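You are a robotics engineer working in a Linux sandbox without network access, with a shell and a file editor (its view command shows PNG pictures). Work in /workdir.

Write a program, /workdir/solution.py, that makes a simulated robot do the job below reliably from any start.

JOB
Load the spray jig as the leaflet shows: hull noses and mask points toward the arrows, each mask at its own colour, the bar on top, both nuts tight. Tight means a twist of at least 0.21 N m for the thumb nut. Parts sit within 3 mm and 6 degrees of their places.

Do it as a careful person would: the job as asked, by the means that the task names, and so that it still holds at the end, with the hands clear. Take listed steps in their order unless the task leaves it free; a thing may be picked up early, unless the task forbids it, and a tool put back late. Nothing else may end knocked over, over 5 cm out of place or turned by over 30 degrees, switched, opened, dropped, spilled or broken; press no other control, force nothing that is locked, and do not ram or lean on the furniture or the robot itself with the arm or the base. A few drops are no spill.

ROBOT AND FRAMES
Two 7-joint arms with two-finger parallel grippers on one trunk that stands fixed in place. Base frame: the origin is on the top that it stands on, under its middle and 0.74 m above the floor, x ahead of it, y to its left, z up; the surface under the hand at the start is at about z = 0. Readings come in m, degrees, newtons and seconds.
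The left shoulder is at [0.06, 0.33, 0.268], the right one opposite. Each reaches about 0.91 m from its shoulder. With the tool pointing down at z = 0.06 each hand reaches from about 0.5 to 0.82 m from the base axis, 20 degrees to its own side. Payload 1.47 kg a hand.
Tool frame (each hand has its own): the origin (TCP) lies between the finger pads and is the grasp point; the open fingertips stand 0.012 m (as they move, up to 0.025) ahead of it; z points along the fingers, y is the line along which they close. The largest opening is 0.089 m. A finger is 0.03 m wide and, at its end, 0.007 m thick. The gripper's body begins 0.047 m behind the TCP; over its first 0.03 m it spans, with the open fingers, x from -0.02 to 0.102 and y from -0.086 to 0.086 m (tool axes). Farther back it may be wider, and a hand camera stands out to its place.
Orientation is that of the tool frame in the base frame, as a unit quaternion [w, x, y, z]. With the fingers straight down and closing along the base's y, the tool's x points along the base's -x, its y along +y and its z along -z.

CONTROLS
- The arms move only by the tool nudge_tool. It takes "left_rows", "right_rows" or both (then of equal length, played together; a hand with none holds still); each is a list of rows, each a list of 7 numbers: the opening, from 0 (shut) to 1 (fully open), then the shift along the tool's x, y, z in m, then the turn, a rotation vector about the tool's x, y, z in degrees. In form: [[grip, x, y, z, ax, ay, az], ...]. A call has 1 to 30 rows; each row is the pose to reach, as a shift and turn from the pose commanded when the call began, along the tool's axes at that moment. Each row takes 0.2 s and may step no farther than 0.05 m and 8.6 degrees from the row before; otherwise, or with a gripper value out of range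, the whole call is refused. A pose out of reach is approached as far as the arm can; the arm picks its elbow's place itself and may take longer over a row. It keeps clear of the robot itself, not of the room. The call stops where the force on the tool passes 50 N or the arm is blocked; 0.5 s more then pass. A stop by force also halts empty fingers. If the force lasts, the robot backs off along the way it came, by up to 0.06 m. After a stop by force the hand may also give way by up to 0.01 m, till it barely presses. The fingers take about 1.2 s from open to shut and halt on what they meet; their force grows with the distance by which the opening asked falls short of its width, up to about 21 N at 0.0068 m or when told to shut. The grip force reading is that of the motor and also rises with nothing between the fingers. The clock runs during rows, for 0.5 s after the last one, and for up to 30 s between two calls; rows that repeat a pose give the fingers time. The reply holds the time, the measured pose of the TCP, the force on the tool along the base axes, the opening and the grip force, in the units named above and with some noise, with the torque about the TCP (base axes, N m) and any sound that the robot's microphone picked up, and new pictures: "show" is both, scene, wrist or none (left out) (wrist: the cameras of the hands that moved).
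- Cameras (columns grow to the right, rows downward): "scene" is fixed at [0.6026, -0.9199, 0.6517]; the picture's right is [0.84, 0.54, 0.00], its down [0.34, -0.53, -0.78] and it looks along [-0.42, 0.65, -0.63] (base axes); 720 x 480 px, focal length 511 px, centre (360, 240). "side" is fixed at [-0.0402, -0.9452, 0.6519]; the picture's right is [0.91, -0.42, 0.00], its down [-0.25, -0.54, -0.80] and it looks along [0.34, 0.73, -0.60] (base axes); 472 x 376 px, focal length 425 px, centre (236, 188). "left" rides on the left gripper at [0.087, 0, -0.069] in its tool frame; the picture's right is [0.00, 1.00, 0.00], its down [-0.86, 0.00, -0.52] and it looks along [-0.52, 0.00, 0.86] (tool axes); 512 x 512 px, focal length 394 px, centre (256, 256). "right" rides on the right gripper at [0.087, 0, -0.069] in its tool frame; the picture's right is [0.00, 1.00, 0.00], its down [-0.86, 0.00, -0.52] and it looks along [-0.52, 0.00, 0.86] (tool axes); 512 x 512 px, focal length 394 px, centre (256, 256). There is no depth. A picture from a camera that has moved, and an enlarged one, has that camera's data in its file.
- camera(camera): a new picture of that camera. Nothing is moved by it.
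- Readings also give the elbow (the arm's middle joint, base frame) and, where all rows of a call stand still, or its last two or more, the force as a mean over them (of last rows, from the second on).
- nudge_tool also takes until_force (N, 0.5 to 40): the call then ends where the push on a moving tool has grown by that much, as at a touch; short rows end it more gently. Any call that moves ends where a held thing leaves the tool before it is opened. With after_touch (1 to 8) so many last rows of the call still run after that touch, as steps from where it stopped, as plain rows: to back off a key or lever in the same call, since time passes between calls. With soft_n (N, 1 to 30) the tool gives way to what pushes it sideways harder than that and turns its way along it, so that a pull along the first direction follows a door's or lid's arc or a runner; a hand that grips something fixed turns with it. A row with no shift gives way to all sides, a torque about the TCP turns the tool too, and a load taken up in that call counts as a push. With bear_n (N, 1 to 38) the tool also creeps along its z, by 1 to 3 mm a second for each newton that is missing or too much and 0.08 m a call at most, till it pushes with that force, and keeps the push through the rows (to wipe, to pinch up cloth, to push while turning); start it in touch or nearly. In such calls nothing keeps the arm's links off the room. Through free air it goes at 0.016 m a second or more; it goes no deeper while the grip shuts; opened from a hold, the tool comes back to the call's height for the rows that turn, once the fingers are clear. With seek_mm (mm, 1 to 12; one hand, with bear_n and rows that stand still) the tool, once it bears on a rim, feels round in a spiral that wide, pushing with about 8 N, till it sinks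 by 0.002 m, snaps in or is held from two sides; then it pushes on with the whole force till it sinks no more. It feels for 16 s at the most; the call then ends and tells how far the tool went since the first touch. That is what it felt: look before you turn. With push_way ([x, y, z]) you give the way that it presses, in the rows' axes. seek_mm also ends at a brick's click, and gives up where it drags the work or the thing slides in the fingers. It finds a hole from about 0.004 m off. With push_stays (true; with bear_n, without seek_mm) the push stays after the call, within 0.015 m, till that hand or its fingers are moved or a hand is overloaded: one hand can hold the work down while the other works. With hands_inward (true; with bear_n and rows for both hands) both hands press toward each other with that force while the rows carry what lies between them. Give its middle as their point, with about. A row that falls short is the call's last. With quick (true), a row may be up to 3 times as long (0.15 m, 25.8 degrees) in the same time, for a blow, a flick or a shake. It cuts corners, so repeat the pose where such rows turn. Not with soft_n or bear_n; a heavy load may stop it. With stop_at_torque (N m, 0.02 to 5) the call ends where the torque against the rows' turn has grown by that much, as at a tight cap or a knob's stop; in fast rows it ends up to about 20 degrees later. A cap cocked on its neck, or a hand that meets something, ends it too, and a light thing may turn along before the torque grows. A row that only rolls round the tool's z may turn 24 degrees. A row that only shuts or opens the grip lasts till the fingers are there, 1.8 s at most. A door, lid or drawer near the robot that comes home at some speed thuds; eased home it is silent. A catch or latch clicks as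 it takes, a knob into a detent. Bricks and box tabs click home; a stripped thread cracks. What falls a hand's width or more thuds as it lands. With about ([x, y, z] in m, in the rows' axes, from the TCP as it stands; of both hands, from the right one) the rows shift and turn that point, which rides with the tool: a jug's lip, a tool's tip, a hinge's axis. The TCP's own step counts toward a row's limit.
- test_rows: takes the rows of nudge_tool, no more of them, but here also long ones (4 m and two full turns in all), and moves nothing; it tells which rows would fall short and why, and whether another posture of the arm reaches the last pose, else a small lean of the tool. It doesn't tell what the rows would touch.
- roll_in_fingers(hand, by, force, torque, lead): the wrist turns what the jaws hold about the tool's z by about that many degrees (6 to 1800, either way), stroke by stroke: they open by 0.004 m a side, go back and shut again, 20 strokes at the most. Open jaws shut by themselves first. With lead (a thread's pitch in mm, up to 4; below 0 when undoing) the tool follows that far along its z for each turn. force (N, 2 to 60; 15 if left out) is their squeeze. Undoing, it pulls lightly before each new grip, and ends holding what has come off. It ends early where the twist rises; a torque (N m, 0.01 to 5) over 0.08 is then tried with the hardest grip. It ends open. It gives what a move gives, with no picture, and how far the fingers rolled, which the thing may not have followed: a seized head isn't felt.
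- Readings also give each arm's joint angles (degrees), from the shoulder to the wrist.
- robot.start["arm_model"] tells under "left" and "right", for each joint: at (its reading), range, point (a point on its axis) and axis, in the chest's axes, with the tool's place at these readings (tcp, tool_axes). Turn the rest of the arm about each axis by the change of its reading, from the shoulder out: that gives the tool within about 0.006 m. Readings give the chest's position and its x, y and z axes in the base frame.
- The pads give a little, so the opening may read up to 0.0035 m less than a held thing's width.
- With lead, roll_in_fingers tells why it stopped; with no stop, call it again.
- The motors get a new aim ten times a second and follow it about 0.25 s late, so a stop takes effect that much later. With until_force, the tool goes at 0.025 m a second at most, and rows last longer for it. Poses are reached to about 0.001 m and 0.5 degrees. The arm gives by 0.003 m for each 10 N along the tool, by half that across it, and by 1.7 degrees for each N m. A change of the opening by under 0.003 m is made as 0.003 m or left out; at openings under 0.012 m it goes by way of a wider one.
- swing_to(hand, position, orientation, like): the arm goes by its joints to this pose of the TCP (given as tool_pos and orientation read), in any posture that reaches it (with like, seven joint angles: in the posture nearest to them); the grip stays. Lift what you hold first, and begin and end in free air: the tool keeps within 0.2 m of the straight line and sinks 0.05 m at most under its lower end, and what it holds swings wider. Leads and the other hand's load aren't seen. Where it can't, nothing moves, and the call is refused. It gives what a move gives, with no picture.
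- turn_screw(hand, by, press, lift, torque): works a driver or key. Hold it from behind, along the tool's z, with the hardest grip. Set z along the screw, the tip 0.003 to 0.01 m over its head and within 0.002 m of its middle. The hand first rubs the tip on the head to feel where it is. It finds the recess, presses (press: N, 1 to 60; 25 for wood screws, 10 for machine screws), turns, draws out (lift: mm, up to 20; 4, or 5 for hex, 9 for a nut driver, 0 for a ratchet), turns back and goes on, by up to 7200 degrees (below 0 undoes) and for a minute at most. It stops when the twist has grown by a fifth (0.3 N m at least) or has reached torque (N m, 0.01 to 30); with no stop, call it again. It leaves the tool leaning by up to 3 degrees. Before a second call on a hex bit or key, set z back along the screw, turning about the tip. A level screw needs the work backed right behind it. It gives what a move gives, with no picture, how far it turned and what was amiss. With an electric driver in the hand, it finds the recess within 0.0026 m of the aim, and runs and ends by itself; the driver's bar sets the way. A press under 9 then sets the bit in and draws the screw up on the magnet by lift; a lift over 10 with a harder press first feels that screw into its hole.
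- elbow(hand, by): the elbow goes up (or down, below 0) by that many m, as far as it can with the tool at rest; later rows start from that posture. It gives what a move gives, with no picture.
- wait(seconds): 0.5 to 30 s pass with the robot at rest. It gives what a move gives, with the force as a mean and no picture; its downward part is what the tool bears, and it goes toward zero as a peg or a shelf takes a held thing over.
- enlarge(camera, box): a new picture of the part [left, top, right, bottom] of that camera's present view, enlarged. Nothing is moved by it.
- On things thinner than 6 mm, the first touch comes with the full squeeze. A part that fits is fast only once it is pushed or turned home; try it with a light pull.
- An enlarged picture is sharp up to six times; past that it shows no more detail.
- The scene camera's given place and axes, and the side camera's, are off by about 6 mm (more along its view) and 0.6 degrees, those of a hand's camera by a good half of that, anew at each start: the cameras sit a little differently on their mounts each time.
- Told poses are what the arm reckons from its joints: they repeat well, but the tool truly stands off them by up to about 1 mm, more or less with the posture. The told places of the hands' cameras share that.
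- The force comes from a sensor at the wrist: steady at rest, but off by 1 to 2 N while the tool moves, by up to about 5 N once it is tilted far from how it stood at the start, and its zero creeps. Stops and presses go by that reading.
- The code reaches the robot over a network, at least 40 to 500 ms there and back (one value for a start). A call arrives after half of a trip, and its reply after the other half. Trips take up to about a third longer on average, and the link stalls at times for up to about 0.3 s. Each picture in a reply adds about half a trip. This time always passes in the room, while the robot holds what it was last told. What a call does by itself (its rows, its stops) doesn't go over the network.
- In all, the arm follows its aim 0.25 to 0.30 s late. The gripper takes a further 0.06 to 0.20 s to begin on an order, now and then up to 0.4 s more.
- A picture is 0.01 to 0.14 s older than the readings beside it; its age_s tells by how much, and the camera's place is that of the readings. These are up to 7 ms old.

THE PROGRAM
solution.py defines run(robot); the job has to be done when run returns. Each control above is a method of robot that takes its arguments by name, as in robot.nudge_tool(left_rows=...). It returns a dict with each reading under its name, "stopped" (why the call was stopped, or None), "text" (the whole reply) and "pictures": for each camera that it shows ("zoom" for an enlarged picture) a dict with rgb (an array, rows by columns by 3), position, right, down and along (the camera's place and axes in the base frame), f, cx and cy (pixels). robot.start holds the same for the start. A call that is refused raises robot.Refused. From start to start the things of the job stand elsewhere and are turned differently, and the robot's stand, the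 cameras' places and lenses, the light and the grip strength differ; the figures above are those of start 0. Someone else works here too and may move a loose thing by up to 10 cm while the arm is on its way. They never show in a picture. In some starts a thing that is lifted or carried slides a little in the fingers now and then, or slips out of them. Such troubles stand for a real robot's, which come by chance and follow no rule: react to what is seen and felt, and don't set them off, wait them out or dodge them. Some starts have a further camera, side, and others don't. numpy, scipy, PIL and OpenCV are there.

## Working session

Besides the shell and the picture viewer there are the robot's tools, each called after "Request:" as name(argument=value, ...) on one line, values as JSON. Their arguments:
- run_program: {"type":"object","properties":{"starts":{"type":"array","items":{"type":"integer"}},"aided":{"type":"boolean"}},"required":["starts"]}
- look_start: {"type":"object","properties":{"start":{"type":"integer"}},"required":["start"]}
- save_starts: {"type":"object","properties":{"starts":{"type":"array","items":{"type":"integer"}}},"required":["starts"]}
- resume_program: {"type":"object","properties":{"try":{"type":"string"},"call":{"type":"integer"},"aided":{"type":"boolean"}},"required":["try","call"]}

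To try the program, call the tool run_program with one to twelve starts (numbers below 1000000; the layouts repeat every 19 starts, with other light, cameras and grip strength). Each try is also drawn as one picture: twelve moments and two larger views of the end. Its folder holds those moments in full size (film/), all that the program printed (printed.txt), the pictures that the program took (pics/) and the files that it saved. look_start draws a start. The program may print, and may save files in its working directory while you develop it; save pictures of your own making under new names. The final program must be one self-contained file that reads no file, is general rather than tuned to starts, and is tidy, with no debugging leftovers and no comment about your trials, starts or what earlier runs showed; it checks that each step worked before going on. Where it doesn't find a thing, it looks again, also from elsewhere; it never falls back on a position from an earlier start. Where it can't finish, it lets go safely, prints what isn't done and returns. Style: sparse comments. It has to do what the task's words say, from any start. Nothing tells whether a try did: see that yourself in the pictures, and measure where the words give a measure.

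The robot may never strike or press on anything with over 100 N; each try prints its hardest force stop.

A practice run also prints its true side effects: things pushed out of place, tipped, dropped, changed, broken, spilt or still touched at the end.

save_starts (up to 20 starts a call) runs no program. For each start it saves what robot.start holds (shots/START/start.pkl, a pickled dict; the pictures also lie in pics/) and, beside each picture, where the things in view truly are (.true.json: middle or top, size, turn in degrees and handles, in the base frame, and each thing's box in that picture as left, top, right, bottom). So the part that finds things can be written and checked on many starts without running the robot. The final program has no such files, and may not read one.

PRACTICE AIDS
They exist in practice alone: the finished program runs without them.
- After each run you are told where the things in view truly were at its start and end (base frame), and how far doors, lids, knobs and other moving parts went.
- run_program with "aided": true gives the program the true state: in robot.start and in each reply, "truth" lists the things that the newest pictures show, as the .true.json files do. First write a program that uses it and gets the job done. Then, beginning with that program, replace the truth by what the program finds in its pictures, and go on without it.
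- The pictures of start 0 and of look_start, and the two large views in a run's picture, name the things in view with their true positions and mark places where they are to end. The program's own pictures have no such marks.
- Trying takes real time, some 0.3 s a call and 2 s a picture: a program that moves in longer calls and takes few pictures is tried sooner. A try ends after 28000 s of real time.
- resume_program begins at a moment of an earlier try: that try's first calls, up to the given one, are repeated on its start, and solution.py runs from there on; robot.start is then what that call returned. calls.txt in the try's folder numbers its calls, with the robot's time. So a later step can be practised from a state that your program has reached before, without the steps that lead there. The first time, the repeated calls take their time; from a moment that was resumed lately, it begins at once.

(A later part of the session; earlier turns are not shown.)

View /workdir/v/sc0.png

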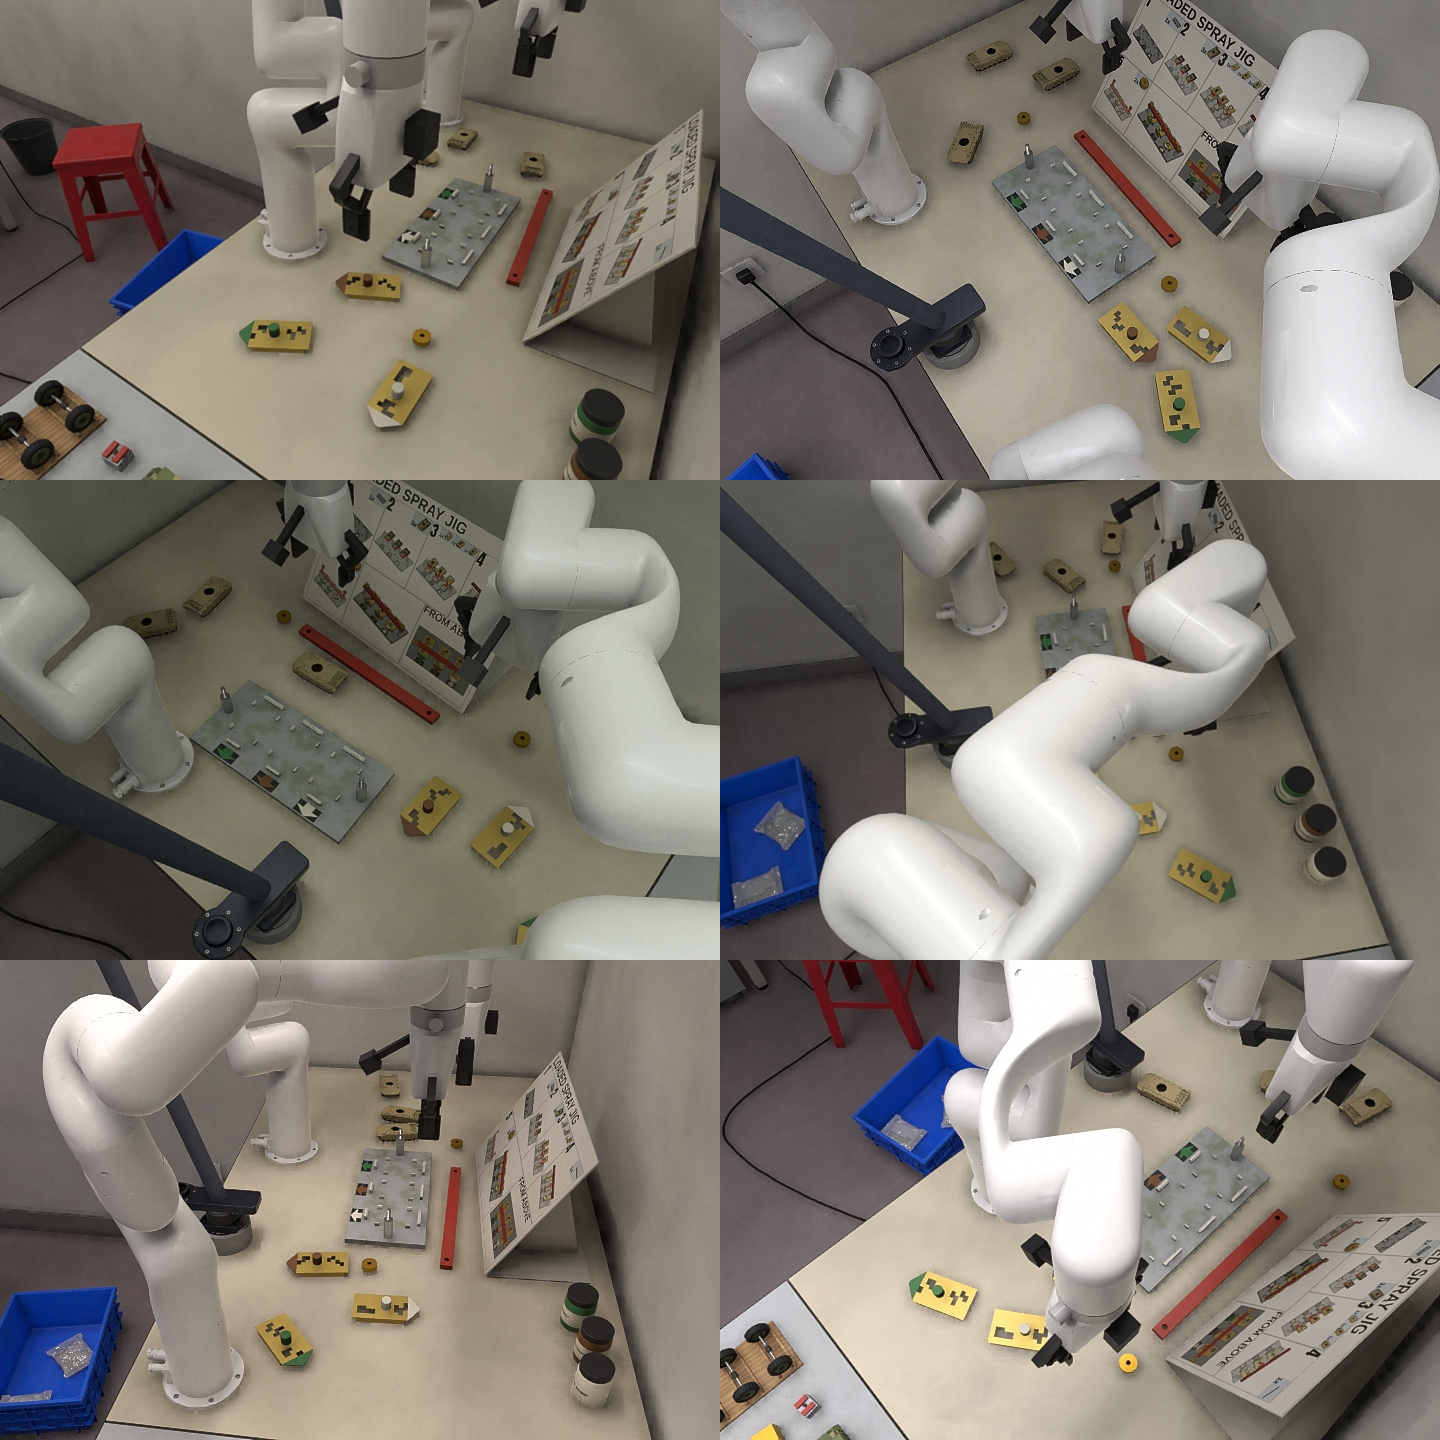

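View /workdir/v/sc1.png

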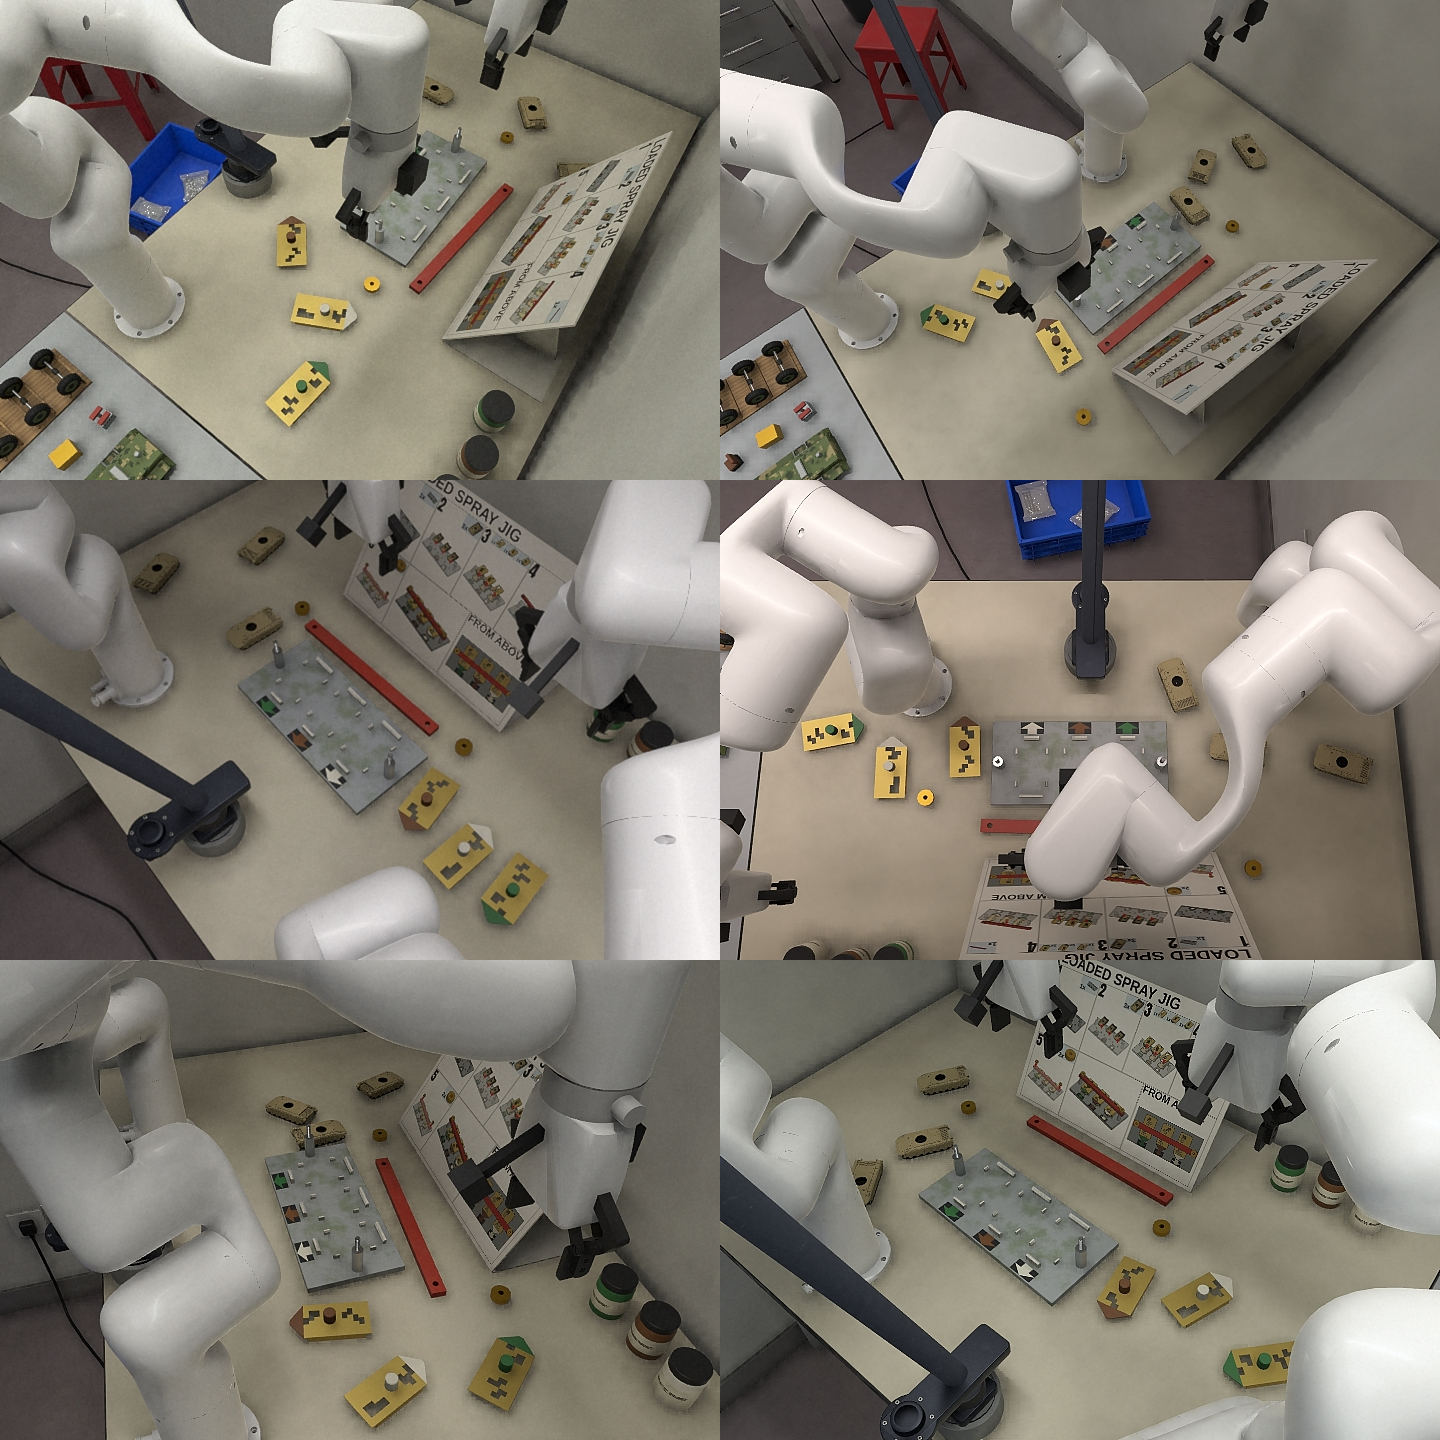

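Request:
look_start(start=9)

```text
t: 0.0
left_tool_pos: [0.3904, -0.0319, 0.3298]
left_orientation: [0.0, -0.001, 1.0, 0.0]
left_contact_force: [0.0, 0.0, 0.0]
left_moment: [0.0, 0.0, 0.0]
left_width: 0.0888
left_grasp_force: 0.1
left_joint angles: [42.6, 2.1, 5.1, 97.7, -0.2, 80.2, -132.2]
left_elbow: [0.1031, 0.2839, 0.5589]
right_tool_pos: [0.4341, -0.4733, 0.2727]
right_orientation: [0.0, 0.0, 1.0, 0.0]
right_contact_force: [0.0, 0.0, 0.0]
right_moment: [0.0, 0.0, 0.0]
right_width: 0.0888
right_grasp_force: 0.1
right_joint angles: [-71.3, -21.3, 43.9, 124.4, 15.4, 71.9, 145.7]
right_elbow: [0.0721, -0.2511, 0.5551]
chest position: [0.0001, 0.0001, 0.2681]
chest axes: [[1.0, 0.0004, 0.0], [-0.0004, 1.0, 0.0], [0.0, 0.0, 1.0]]
pictures: runs/002_start9/pics/000_scene.png, runs/002_start9/pics/000_right.png, runs/002_start9/pics/000_left.png, runs/002_start9/pics/000_side.png
```

```bash
cd /workdir; python3 -c "
import cv2,numpy as np
ims=[cv2.imread(f'shots/{s}/pics/000_{c}.png') for s in (1,2,3,7,9,13) for c in ('right','left')]
cv2.imwrite(f'v/h.png',np.vstack([np.hstack(ims[i:i+4]) for i in (0,4,8)]))
"; cat shots/9/pics/000_{scene,left,right}.json
```

```text
{"position": [0.3924, -0.0145, 1.1767], "right": [0.0049, 1.0, 0.0], "down": [0.9754, -0.0048, -0.2202], "along": [-0.2202, 0.0011, -0.9754], "f": 626.7, "cx": 360.0, "cy": 240.0, "age_s": 0.107}{"position": [0.3043, -0.0313, 0.3991], "right": [0.0003, 1.0, 0.0001], "down": [0.8557, -0.0003, 0.5174], "along": [0.5174, -0.0, -0.8557], "f": 394.3, "cx": 256.0, "cy": 256.0, "age_s": 0.1}{"position": [0.347, -0.4745, 0.3414], "right": [0.0007, 1.0, 0.0006], "down": [0.8556, -0.0009, 0.5177], "along": [0.5177, 0.0001, -0.8556], "f": 394.3, "cx": 256.0, "cy": 256.0, "age_s": 0.099}
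```

View /workdir/v/h.png

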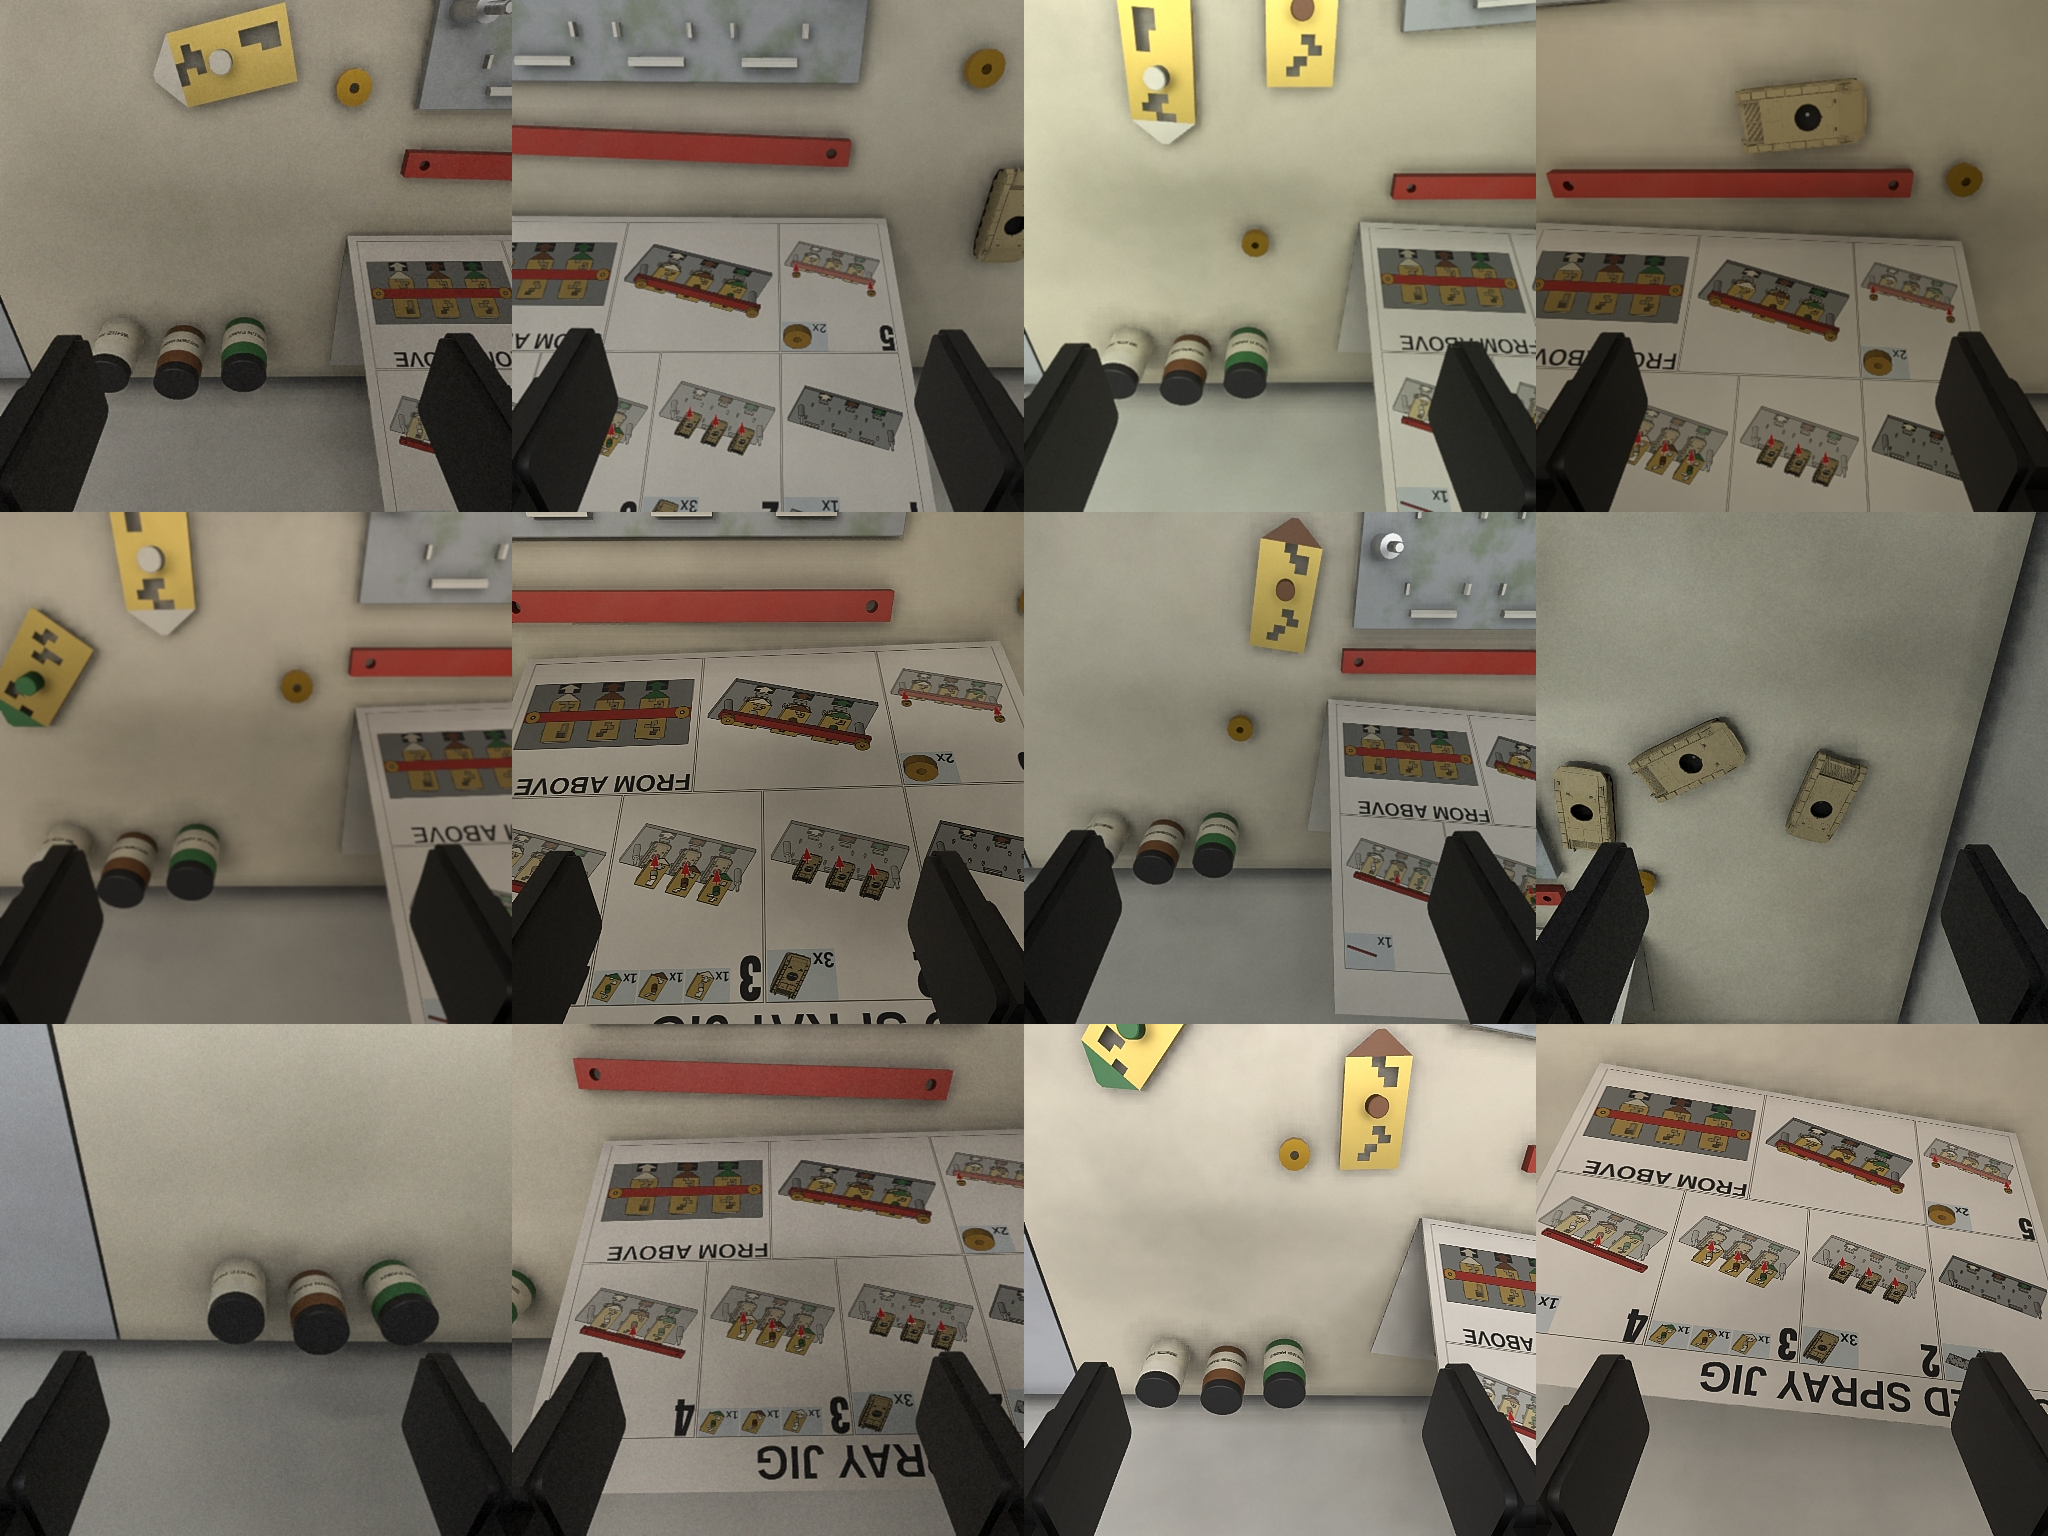

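View /workdir/runs/002_start9/pics/000_scene.png

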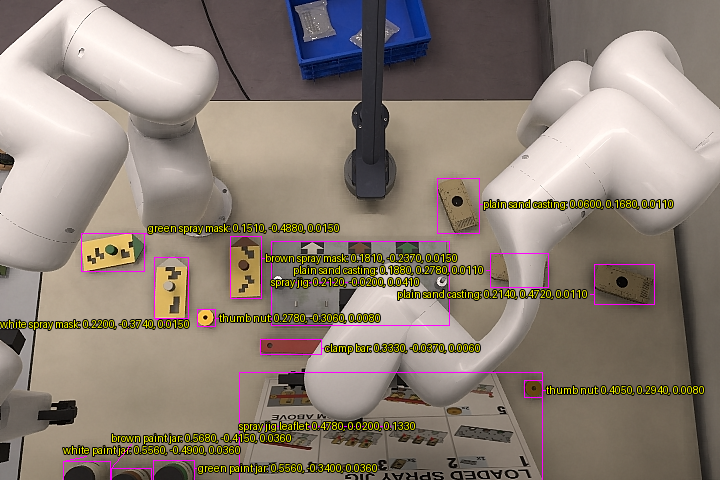

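```bash
cd /workdir; ls -R runs; python3 -c "
import pickle
for s in range(19):
    d=pickle.load(open(f'shots/{s}/start.pkl','rb'))
    print(s,d['left_joint angles'],d['right_joint angles'],d['left_orientation'],d['right_orientation'], d['pictures']['left']['f'],d['pictures']['right']['f'],d['pictures']['left']['rgb'].shape, d['head pan, tilt'])
print(d['pictures']['left'].keys(), type(d['left_tool_pos']), type(d['pictures']['left']['position']))
"
```

```text
runs:
002_start9

runs/002_start9:
pics

runs/002_start9/pics:
000_left.json
000_left.png
000_right.json
000_right.png
000_scene.json
000_scene.png
000_side.json
000_side.pngTraceback (most recent call last):
  File "<string>", line 5, in <module>
    print(s,d['left_joint angles'],d['right_joint angles'],d['left_orientation'],d['right_orientation'], d['pictures']['left']['f'],d['pictures']['right']['f'],d['pictures']['left']['rgb'].shape, d['head pan, tilt'])
                                                                                                                                                                                                    ~^^^^^^^^^^^^^^^^^^
KeyError: 'head pan, tilt'
```

```bash
cd /workdir; python3 -c "
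import pickle
for s in range(19):
    d=pickle.load(open(f'shots/{s}/start.pkl','rb'))
    print(s,d['left_joint angles'],d['right_joint angles'],d['left_orientation'],d['right_orientation'], d['pictures']['left']['f'],d['pictures']['right']['f'],d['pictures']['left']['rgb'].shape, d.get('head pan, tilt'), d['pictures']['scene']['position'],d['pictures']['side']['position'])
print(d['pictures']['left'].keys(), type(d['left_tool_pos']), type(d['pictures']['left']['position']))
"; python3 -c "
import cv2,numpy as np
ims=[cv2.imread(f'shots/{s}/pics/000_scene.png') for s in (13,14,15,16,17,18)]
ims=[cv2.resize(i,(720,480)) for i in ims]
cv2.imwrite(f'v/sc2.png',np.vstack([np.hstack(ims[i:i+2]) for i in (0,2,4)]))
"
```

```text
0 [48.3, 8.4, 3.3, 86.5, -0.5, 85.1, -128.4] [-57.7, -26.1, 20.8, 125.8, 9.2, 79.0, 139.4] [0.0, 0.0, 1.0, 0.0] [0.0, 0.0, 1.0, 0.0] 394.3 394.3 (512, 512, 3) None [ 0.6026 -0.9199  0.6517] [-0.0402 -0.9452  0.6519]
1 [39.6, -14.9, -14.2, 120.0, -3.8, 74.6, -153.1] [77.5, -36.8, -45.6, 125.2, -25.6, 83.2, -138.4] [0.0, 0.0, 1.0, 0.0] [0.0, 0.001, 1.0, -0.001] 394.3 394.3 (512, 512, 3) None [-0.0114 -0.4175  0.9507] [-3.8100e-02  5.0000e-04  1.4633e+00]
2 [80.5, -42.9, -48.7, 130.2, -31.1, 82.4, -134.8] [47.6, -17.4, -10.2, 119.5, -3.1, 77.7, -141.6] [0.001, -0.001, 1.0, -0.001] [0.0, -0.001, 1.0, 0.0] 394.3 394.3 (512, 512, 3) None [-0.1477 -0.3024  0.9934] [-0.2238  0.147   1.4424]
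3 [38.8, -18.1, -15.3, 123.5, -4.9, 74.0, -154.3] [59.6, -21.6, -21.9, 125.5, -8.1, 74.9, -138.7] [0.0, 0.0, 1.0, 0.0] [0.0, 0.0, 1.0, 0.0] 394.3 394.3 (512, 512, 3) None [ 0.1501 -0.4979  1.0071] [-0.2936 -0.0633  1.4436]
4 [54.9, -24.3, -41.8, 129.1, -16.9, 70.3, -158.3] [40.6, -12.7, -2.2, 110.1, -0.5, 82.6, -141.4] [0.0, -0.001, 1.0, -0.001] [0.0, 0.0, 1.0, 0.0] 394.3 394.3 (512, 512, 3) None [ 0.3988 -0.95    0.8519] [-0.0521  0.0043  1.1284]
5 [43.5, 3.6, 5.3, 99.5, -0.3, 76.8, -131.1] [-63.7, -27.4, 38.2, 129.9, 17.3, 72.9, 146.1] [0.0, 0.0, 1.0, -0.001] [0.0, 0.0, 1.0, 0.0] 394.3 394.3 (512, 512, 3) None [ 0.5391 -0.5769  0.9977] [-0.9133 -1.8883  0.9691]
6 [83.5, -42.2, -45.6, 119.4, -28.8, 92.6, -135.0] [44.6, -14.9, -6.7, 119.5, -1.8, 75.3, -141.4] [0.001, 0.0, 1.0, 0.0] [0.0, 0.0, 1.0, 0.0] 394.3 394.3 (512, 512, 3) None [ 0.6018 -0.4563  0.8853] [0.0474 0.1338 1.1254]
7 [-73.4, -36.6, -1.5, 143.1, -0.9, 73.6, 105.7] [36.1, -10.3, 3.1, 106.9, 0.6, 83.5, -140.9] [0.0, 0.0, 1.0, 0.0] [-0.001, 0.0, 1.0, 0.0] 394.3 394.3 (512, 512, 3) None [ 0.6018 -0.19    0.9622] [-0.0424  0.0642  1.0903]
8 [39.8, -12.8, -1.4, 118.3, -0.3, 74.5, -141.4] [74.0, -52.4, -38.1, 123.2, -29.8, 100.6, -137.7] [0.0, 0.0, 1.0, 0.0] [0.001, -0.001, 1.0, 0.001] 394.3 394.3 (512, 512, 3) None [-0.076  -0.4476  0.9441] [0.2685 0.2252 1.1535]
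9 [42.6, 2.1, 5.1, 97.7, -0.2, 80.2, -132.2] [-71.3, -21.3, 43.9, 124.4, 15.4, 71.9, 145.7] [0.0, -0.001, 1.0, 0.0] [0.0, 0.0, 1.0, 0.0] 394.3 394.3 (512, 512, 3) None [ 0.3924 -0.0145  1.1767] [-0.0606 -0.9768  0.38  ]
10 [46.8, -13.2, -7.7, 111.2, -1.8, 81.9, -140.5] [-60.1, -31.5, 39.3, 122.0, 19.4, 83.7, 152.7] [0.0, 0.001, 1.0, 0.001] [0.001, 0.001, 1.0, 0.0] 394.3 394.3 (512, 512, 3) None [ 0.1151 -0.7282  0.746 ] [ 0.0258 -0.1072  1.0837]
11 [52.7, -31.0, -18.0, 124.2, -9.2, 85.6, -142.2] [60.1, -23.0, -21.7, 117.9, -8.3, 83.7, -138.8] [0.0, 0.0, 1.0, 0.0] [-0.001, 0.002, 1.0, 0.0] 394.3 394.3 (512, 512, 3) None [-0.1882 -0.362   0.8737] [-0.068  -0.0928  1.4343]
12 [67.3, -41.2, -38.2, 125.9, -24.1, 88.8, -142.8] [45.4, -14.8, -7.1, 114.4, -1.8, 80.3, -141.3] [0.0, 0.0, 1.0, 0.0] [0.0, -0.002, 1.0, 0.0] 394.3 394.3 (512, 512, 3) None [-0.3355  0.593   0.7828] [-0.0766  0.1498  1.1103]
13 [7.0, 12.0, 23.7, 80.4, -4.8, 88.7, -149.6] [74.6, -40.7, -42.2, 124.2, -26.0, 88.4, -139.2] [0.0, -0.001, 1.0, 0.0] [0.001, 0.0, 1.0, 0.001] 394.3 394.3 (512, 512, 3) None [ 0.536  -0.7232  0.6859] [-0.0285 -0.1712  1.1039]
14 [80.7, -43.9, -47.8, 128.8, -31.1, 84.9, -134.6] [41.0, -12.7, -2.4, 117.7, -0.5, 75.0, -141.3] [0.001, -0.001, 1.0, 0.001] [0.0, 0.0, 1.0, 0.0] 394.3 394.3 (512, 512, 3) None [-0.2119 -0.3004  1.0366] [0.2291 0.2016 1.2237]
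15 [38.9, -14.3, -14.3, 126.4, -3.8, 67.6, -153.5] [83.1, -28.4, -49.2, 120.0, -21.5, 80.1, -138.7] [0.0, 0.0, 1.0, 0.0] [0.001, 0.0, 1.0, 0.0] 394.3 394.3 (512, 512, 3) None [-0.0787 -0.4257  1.0086] [0.3993 0.2252 1.1635]
16 [83.1, -47.9, -43.1, 119.4, -30.9, 98.1, -133.8] [25.8, -2.9, 5.5, 112.9, 0.3, 70.1, -148.8] [0.002, -0.001, 1.0, 0.0] [0.0, -0.001, 1.0, 0.0] 394.3 394.3 (512, 512, 3) None [ 0.0554 -1.2961  1.0948] [ 0.0606 -0.0189  1.1267]
17 [65.7, -44.0, -36.1, 124.2, -24.2, 93.6, -143.5] [45.1, -14.9, -7.0, 113.3, -1.8, 81.5, -141.4] [-0.001, 0.0, 1.0, 0.001] [0.0, -0.001, 1.0, 0.0] 394.3 394.3 (512, 512, 3) None [ 0.3416 -1.1053  1.3728] [-0.0572  0.0682  1.1515]
18 [61.5, -27.9, -23.4, 120.9, -10.7, 85.1, -138.5] [61.4, -23.2, -22.7, 120.1, -8.9, 81.6, -138.4] [0.0, 0.0, 1.0, 0.0] [0.0, 0.0, 1.0, 0.0] 394.3 394.3 (512, 512, 3) [10.5, 60.0] [-0.0916  0.0127  0.7866] [0.5951 0.0691 1.1431]
dict_keys(['position', 'right', 'down', 'along', 'f', 'cx', 'cy', 'age_s', 'rgb']) <class 'list'> <class 'numpy.ndarray'>
```

View /workdir/v/sc2.png

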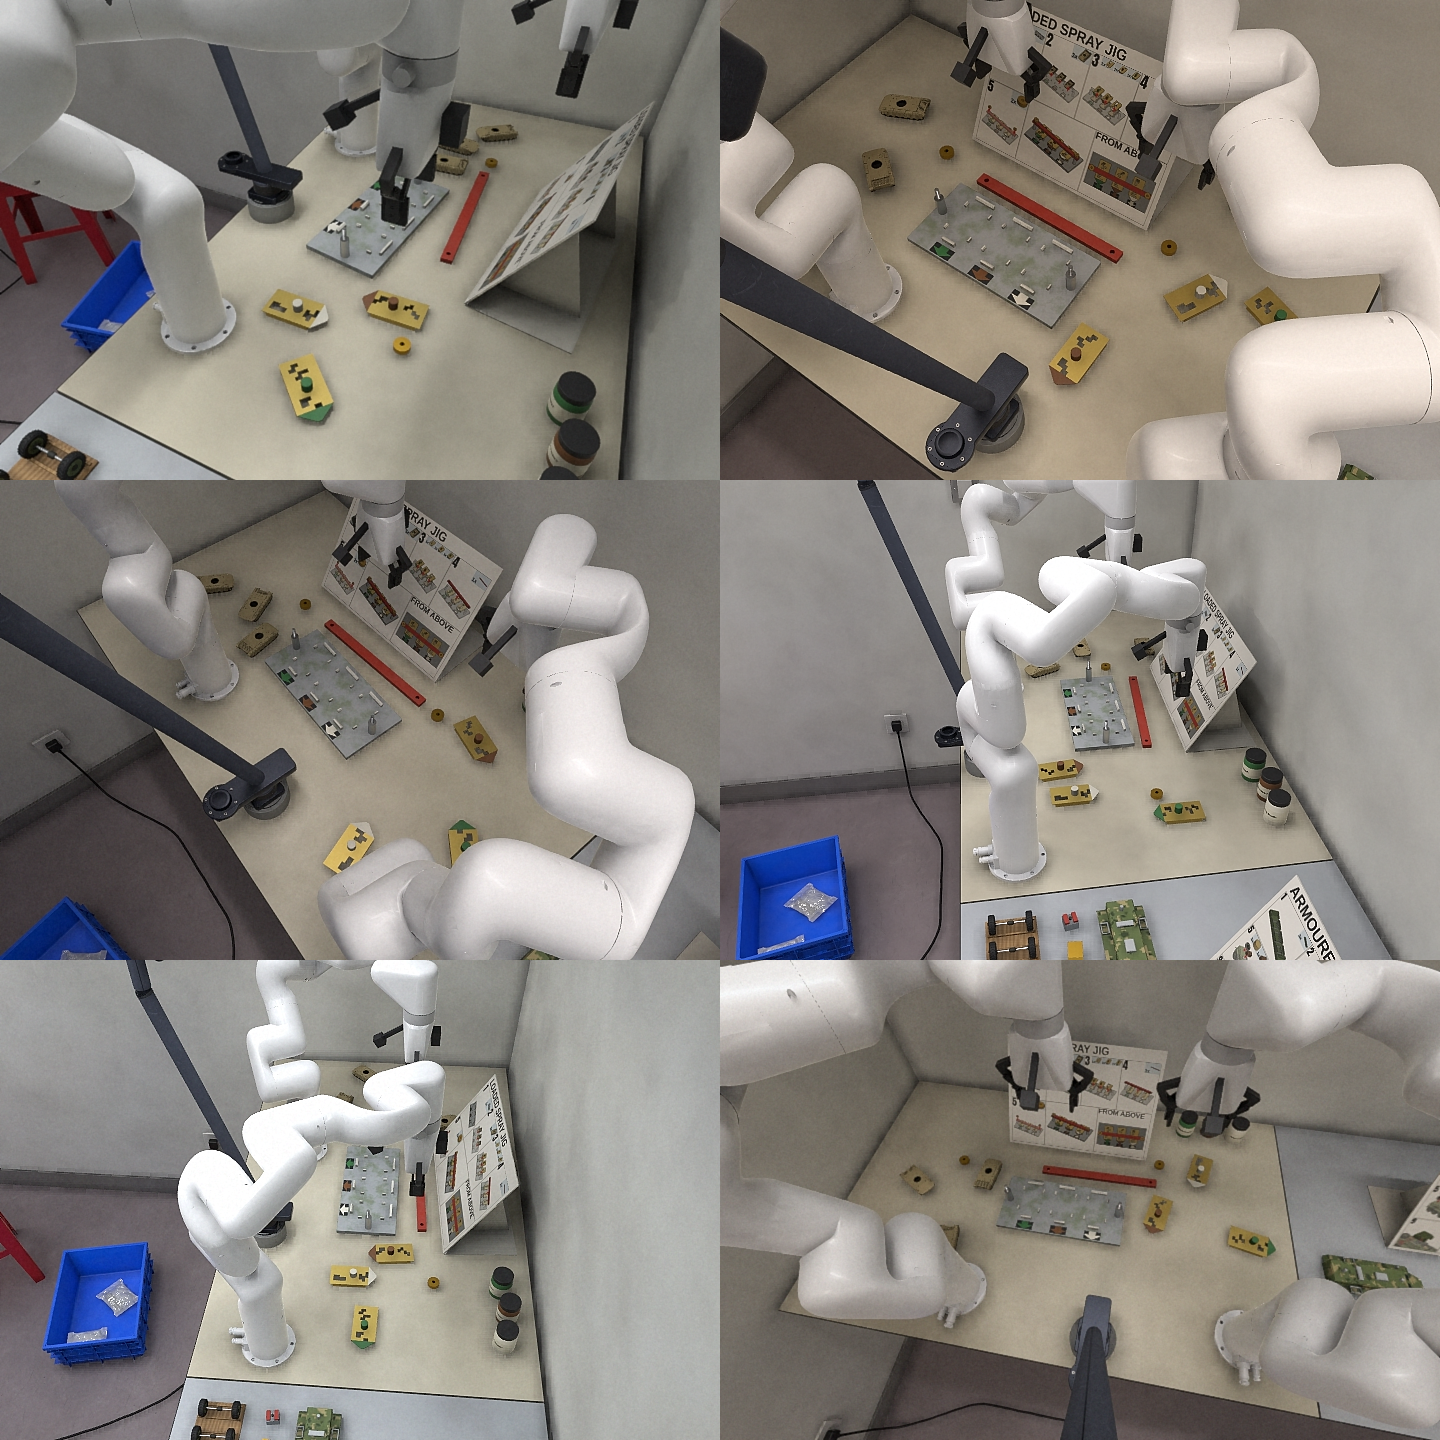

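```bash
cd /workdir; cat > base.py <<'E'
import numpy as np, cv2, pickle
from scipy.spatial.transform import Rotation as Rot
def quat2R(q): return Rot.from_quat([q[1],q[2],q[3],q[0]]).as_matrix()
def R2quat(R):
    x,y,z,w=Rot.from_matrix(R).as_quat(); return [float(w),float(x),float(y),float(z)]
def Rz(d): return Rot.from_euler('z',d,degrees=True).as_matrix()
DOWN=np.diag([-1.,1,-1])
def down(yaw=0,pitch=0): return Rz(yaw)@DOWN@Rot.from_euler('y',pitch,degrees=True).as_matrix()
class B:
    def __init__(s,robot):
        s.r=robot; s.last=robot.start; s.grip={'left':1.,'right':1.}; s.n=0
    def pose(s,h): return np.array(s.last[h+'_tool_pos']),quat2R(s.last[h+'_orientation'])
    def call(s,name,**k):
        r=getattr(s.r,name)(**k)
        if 'left_tool_pos' in r: s.last=r
        return r
    def go(s,h,p,R=None,grip=None,step=0.045,rstep=8,**k):
        p0,R0=s.pose(h)
        if R is None: R=R0
        if grip is not None: s.grip[h]=grip
        d=R0.T@(np.array(p)-p0); rv=Rot.from_matrix(R0.T@R).as_rotvec(degrees=True)
        n=int(max(1,np.ceil(np.linalg.norm(d)/step),np.ceil(np.linalg.norm(rv)/rstep)))
        rows=[[s.grip[h],*map(float,d*i/n),*map(float,rv*i/n)] for i in range(1,n+1)]
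        r=s.call('nudge_tool',**{h+'_rows':rows},**k)
        p1,R1=s.pose(h)
        print('go',h,np.round(p,4),'err',np.round((p1-p)*1000,1),round(np.degrees(Rot.from_matrix(R1.T@R).magnitude()),2),r['stopped'],'F',r[h+'_contact_force'],'w',r[h+'_width'],r[h+'_grasp_force'],r[h+'_joint angles'],'t',r['t'])
        return r
    def save(s,pic,name):
        cv2.imwrite(name+'.png',pic['rgb'][...,::-1]); pickle.dump((pic,{k:v for k,v in s.last.items() if k!='pictures'}),open(name+'.pkl','wb'))
    def snap(s,h,name,box=None):
        if box is None: r=s.r.camera(camera=h); pic=r['pictures'][h]
        else: r=s.r.enlarge(camera=h,box=box); pic=r['pictures']['zoom']
        s.save(pic,name); return r
E
cat > main.py <<'E'
def run(robot):
    b=B(robot)
    for t in robot.start['truth']: print(t)
    r=b.snap('left','leaf1',[0,215,220,370]); print(r['text'], r.keys(), {k:v for k,v in r['pictures']['zoom'].items() if k!='rgb'}, r['pictures']['zoom']['rgb'].shape)
    b.snap('left','leaf2',[160,210,420,340])
    b.snap('left','leaf3',[80,335,340,500])
    r=b.go('left',[0.31,-0.12,0.25],down(0,0)); print(r['text'])
    b.snap('left','jig0')
    b.go('left',[0.31,-0.12,0.25],down(0,31)); b.snap('left','jig1')
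    b.go('left',[0.33,-0.12,0.20],down(0,31)); b.snap('left','jig2')
    b.snap('left','jig2a',[0,100,256,356]); b.snap('left','jig2b',[256,100,512,356])
    b.go('left',[0.33,-0.05,0.14],down(0,0)); b.snap('left','jig3')
    b.go('left',[0.33,-0.05,0.25],down(0,0))
    b.go('left',[0.364,0.204,0.2],down(0,0))
    b.go('left',[0.364,0.204,0.08],down(0,0)); b.snap('left','hull0');b.snap('left','hull0z',[106,100,406,400])
    b.go('left',[0.364,0.204,0.08],down(60,0)); b.snap('left','hull1');b.snap('left','hull1z',[106,100,406,400])
    b.go('right',[0.409,-0.533,0.08],down(0,0)); b.snap('right','mask0');b.snap('right','mask0z',[106,100,406,400])
    b.go('right',[0.389,-0.419,0.06],down(0,0)); b.snap('right','nut0');b.snap('right','nut0z',[186,200,326,340])
    b.snap('scene','scene')
E
cat base.py main.py > solution.py
```

```text
(no output)
```

Request:
run_program(starts=[0], aided=true)

```text
start 0: the program ran to its end; ended at 25 s after 28 calls; force stops 0; side effects: none; picture: runs/003_start0/film.png
truly, at the start (base frame, m): spray jig middle [0.312, -0.12, 0.041], turned -90.0 degrees; plain sand casting middle [0.11, 0.092, 0.011], turned 95.0 degrees; green spray mask middle [0.187, -0.541, 0.015], turned -60.0 degrees; plain sand casting middle [0.364, 0.204, 0.011], turned -166.0 degrees; brown spray mask middle [0.252, -0.363, 0.015], turned -63.0 degrees; plain sand casting middle [0.17, 0.232, 0.011], turned -178.0 degrees; white spray mask middle [0.409, -0.533, 0.015], turned 1.0 degrees; clamp bar middle [0.448, -0.053, 0.006], turned -83.0 degrees; thumb nut middle [0.542, 0.167, 0.008], turned -79.0 degrees; thumb nut middle [0.389, -0.419, 0.008], turned 30.0 degrees; spray jig leaflet middle [0.607, -0.121, 0.133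], turned -86.0 degrees; white paint jar middle [0.656, -0.59, 0.036], turned -74.0 degrees; green paint jar middle [0.656, -0.44, 0.036], turned -102.0 degrees; brown paint jar middle [0.668, -0.515, 0.036], turned -88.0 degrees
truly, at the end (base frame, m): spray jig middle [0.312, -0.12, 0.041], turned -90.0 degrees; green spray mask middle [0.187, -0.541, 0.015], turned -60.0 degrees; plain sand casting middle [0.364, 0.204, 0.011], turned -166.0 degrees; brown spray mask middle [0.252, -0.363, 0.015], turned -63.0 degrees; plain sand casting middle [0.17, 0.232, 0.011], turned -178.0 degrees; white spray mask middle [0.409, -0.533, 0.015], turned 1.0 degrees; clamp bar middle [0.448, -0.053, 0.006], turned -83.0 degrees; thumb nut middle [0.542, 0.167, 0.008], turned -79.0 degrees; thumb nut middle [0.389, -0.419, 0.008], turned 30.0 degrees; green paint jar middle [0.656, -0.44, 0.036], turned -102.0 degrees; brown paint jar middle [0.668, -0.515, 0.036], turned -88.0 degrees; white paint jar middle [0.656, -0.59, 0.036], turned -74.0 degrees; spray jig leaflet middle [0.607, -0.121, 0.133], turned -86.0 degrees
 array([ 8.567e-01, -7.000e-04,  5.157e-01]), 'along': array([ 5.157e-01,  4.000e-04, -8.567e-01]), 'f': 917.6, 'cx': 595.8, 'cy': 171.1, 'age_s': 0.023} (512, 512, 3)
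go left [ 0.31 -0.12  0.25] err [ 0.3 -0.1 -0.3] 0.16 None F [0.1, -0.4, -0.2] w 0.0888 0.1 [53.2, 8.0, 8.3, 103.7, -1.3, 68.4, -118.1] t 2.6
t: 2.6
left_tool_pos: [0.3103, -0.1201, 0.2497]
left_orientation: [0.001, 0.0, 1.0, 0.001]
left_contact_force: [0.1, -0.4, -0.2]
left_moment: [0.06, 0.01, -0.01]
left_width: 0.0888
left_grasp_force: 0.1
left_joint angles: [53.2, 8.0, 8.3, 103.7, -1.3, 68.4, -118.1]
left_elbow: [0.1088, 0.2518, 0.5508]
right_tool_pos: [0.3623, -0.5168, 0.3153]
right_orientation: [0.0, 0.0, 1.0, 0.0]
right_contact_force: [0.0, -0.1, 0.0]
right_moment: [0.01, -0.01, 0.0]
right_width: 0.0888
right_grasp_force: 0.2
right_joint angles: [-57.7, -26.1, 20.8, 125.8, 9.2, 79.0, 139.4]
right_elbow: [0.0301, -0.2479, 0.5531]
left joints allow a turn about the tool's z of: [60.0, -290.0]
chest position: [0.0001, 0.0001, 0.268]
chest axes: [[1.0, 0.0, 0.0], [0.0, 1.0, 0.0], [0.0, 0.0, 1.0]]
go left [ 0.31 -0.12  0.25] err [ 0.1 -0.6  0.8] 0.34 None F [-1.1, -1.7, 0.1] w 0.0888 0.0 [43.1, 23.8, 8.6, 83.7, 20.6, 92.7, -131.2] t 4.8
go left [ 0.33 -0.12  0.2 ] err [-0.1  0.7 -0.1] 0.33 None F [-0.9, -1.9, 0.4] w 0.0888 0.1 [42.1, 28.2, 8.4, 85.2, 19.5, 87.9, -134.3] t 6.5
go left [ 0.33 -0.05  0.14] err [-0.4  0.9 -0.2] 0.49 None F [0.1, 0.3, 0.0] w 0.0888 0.0 [48.3, 5.6, 6.4, 125.7, -1.0, 48.7, -124.1] t 9.4
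go left [ 0.33 -0.05  0.25] err [-1.1 -0.3  0. ] 0.26 None F [-0.4, 0.3, 0.1] w 0.0888 0.1 [47.5, -1.5, 7.3, 115.0, 0.0, 66.5, -125.2] t 11.3
go left [0.364 0.204 0.2  ] err [ -5.9 -44.8   5.1] 0.26 stopped in row 6 (left hand): the arm was blocked (forearm on something outside); the commanded pose is now the measured one F [0.0, 0.1, 0.1] w 0.0888 0.0 [36.2, -23.3, -5.9, 143.5, -2.7, 59.8, -148.1] t 14.2
go left [0.364 0.204 0.08 ] err [-0.2  0.2  0.2] 0.26 None F [-0.1, 0.2, 0.2] w 0.0888 0.0 [33.6, -11.2, -11.7, 156.5, -4.0, 34.7, -154.8] t 15.6
go left [0.364 0.204 0.08 ] err [ 0.8 -0.5 -0.3] 0.43 None F [0.4, -0.2, -0.1] w 0.0888 0.1 [26.5, -10.9, -4.3, 156.5, -1.3, 34.2, -96.2] t 18.9
go right [ 0.409 -0.533  0.08 ] err [-0.2  1.2 -0.1] 0.26 None F [-0.4, -0.1, -0.3] w 0.0888 0.0 [-57.5, 2.6, 27.3, 141.8, -2.0, 36.2, 151.4] t 21.8
go right [ 0.389 -0.419  0.06 ] err [ 0.1 -0.7  0.4] 0.11 None F [0.3, 0.1, 0.0] w 0.0888 0.1 [-48.1, -6.1, 34.0, 155.0, 6.5, 30.2, 160.1] t 24.0
```

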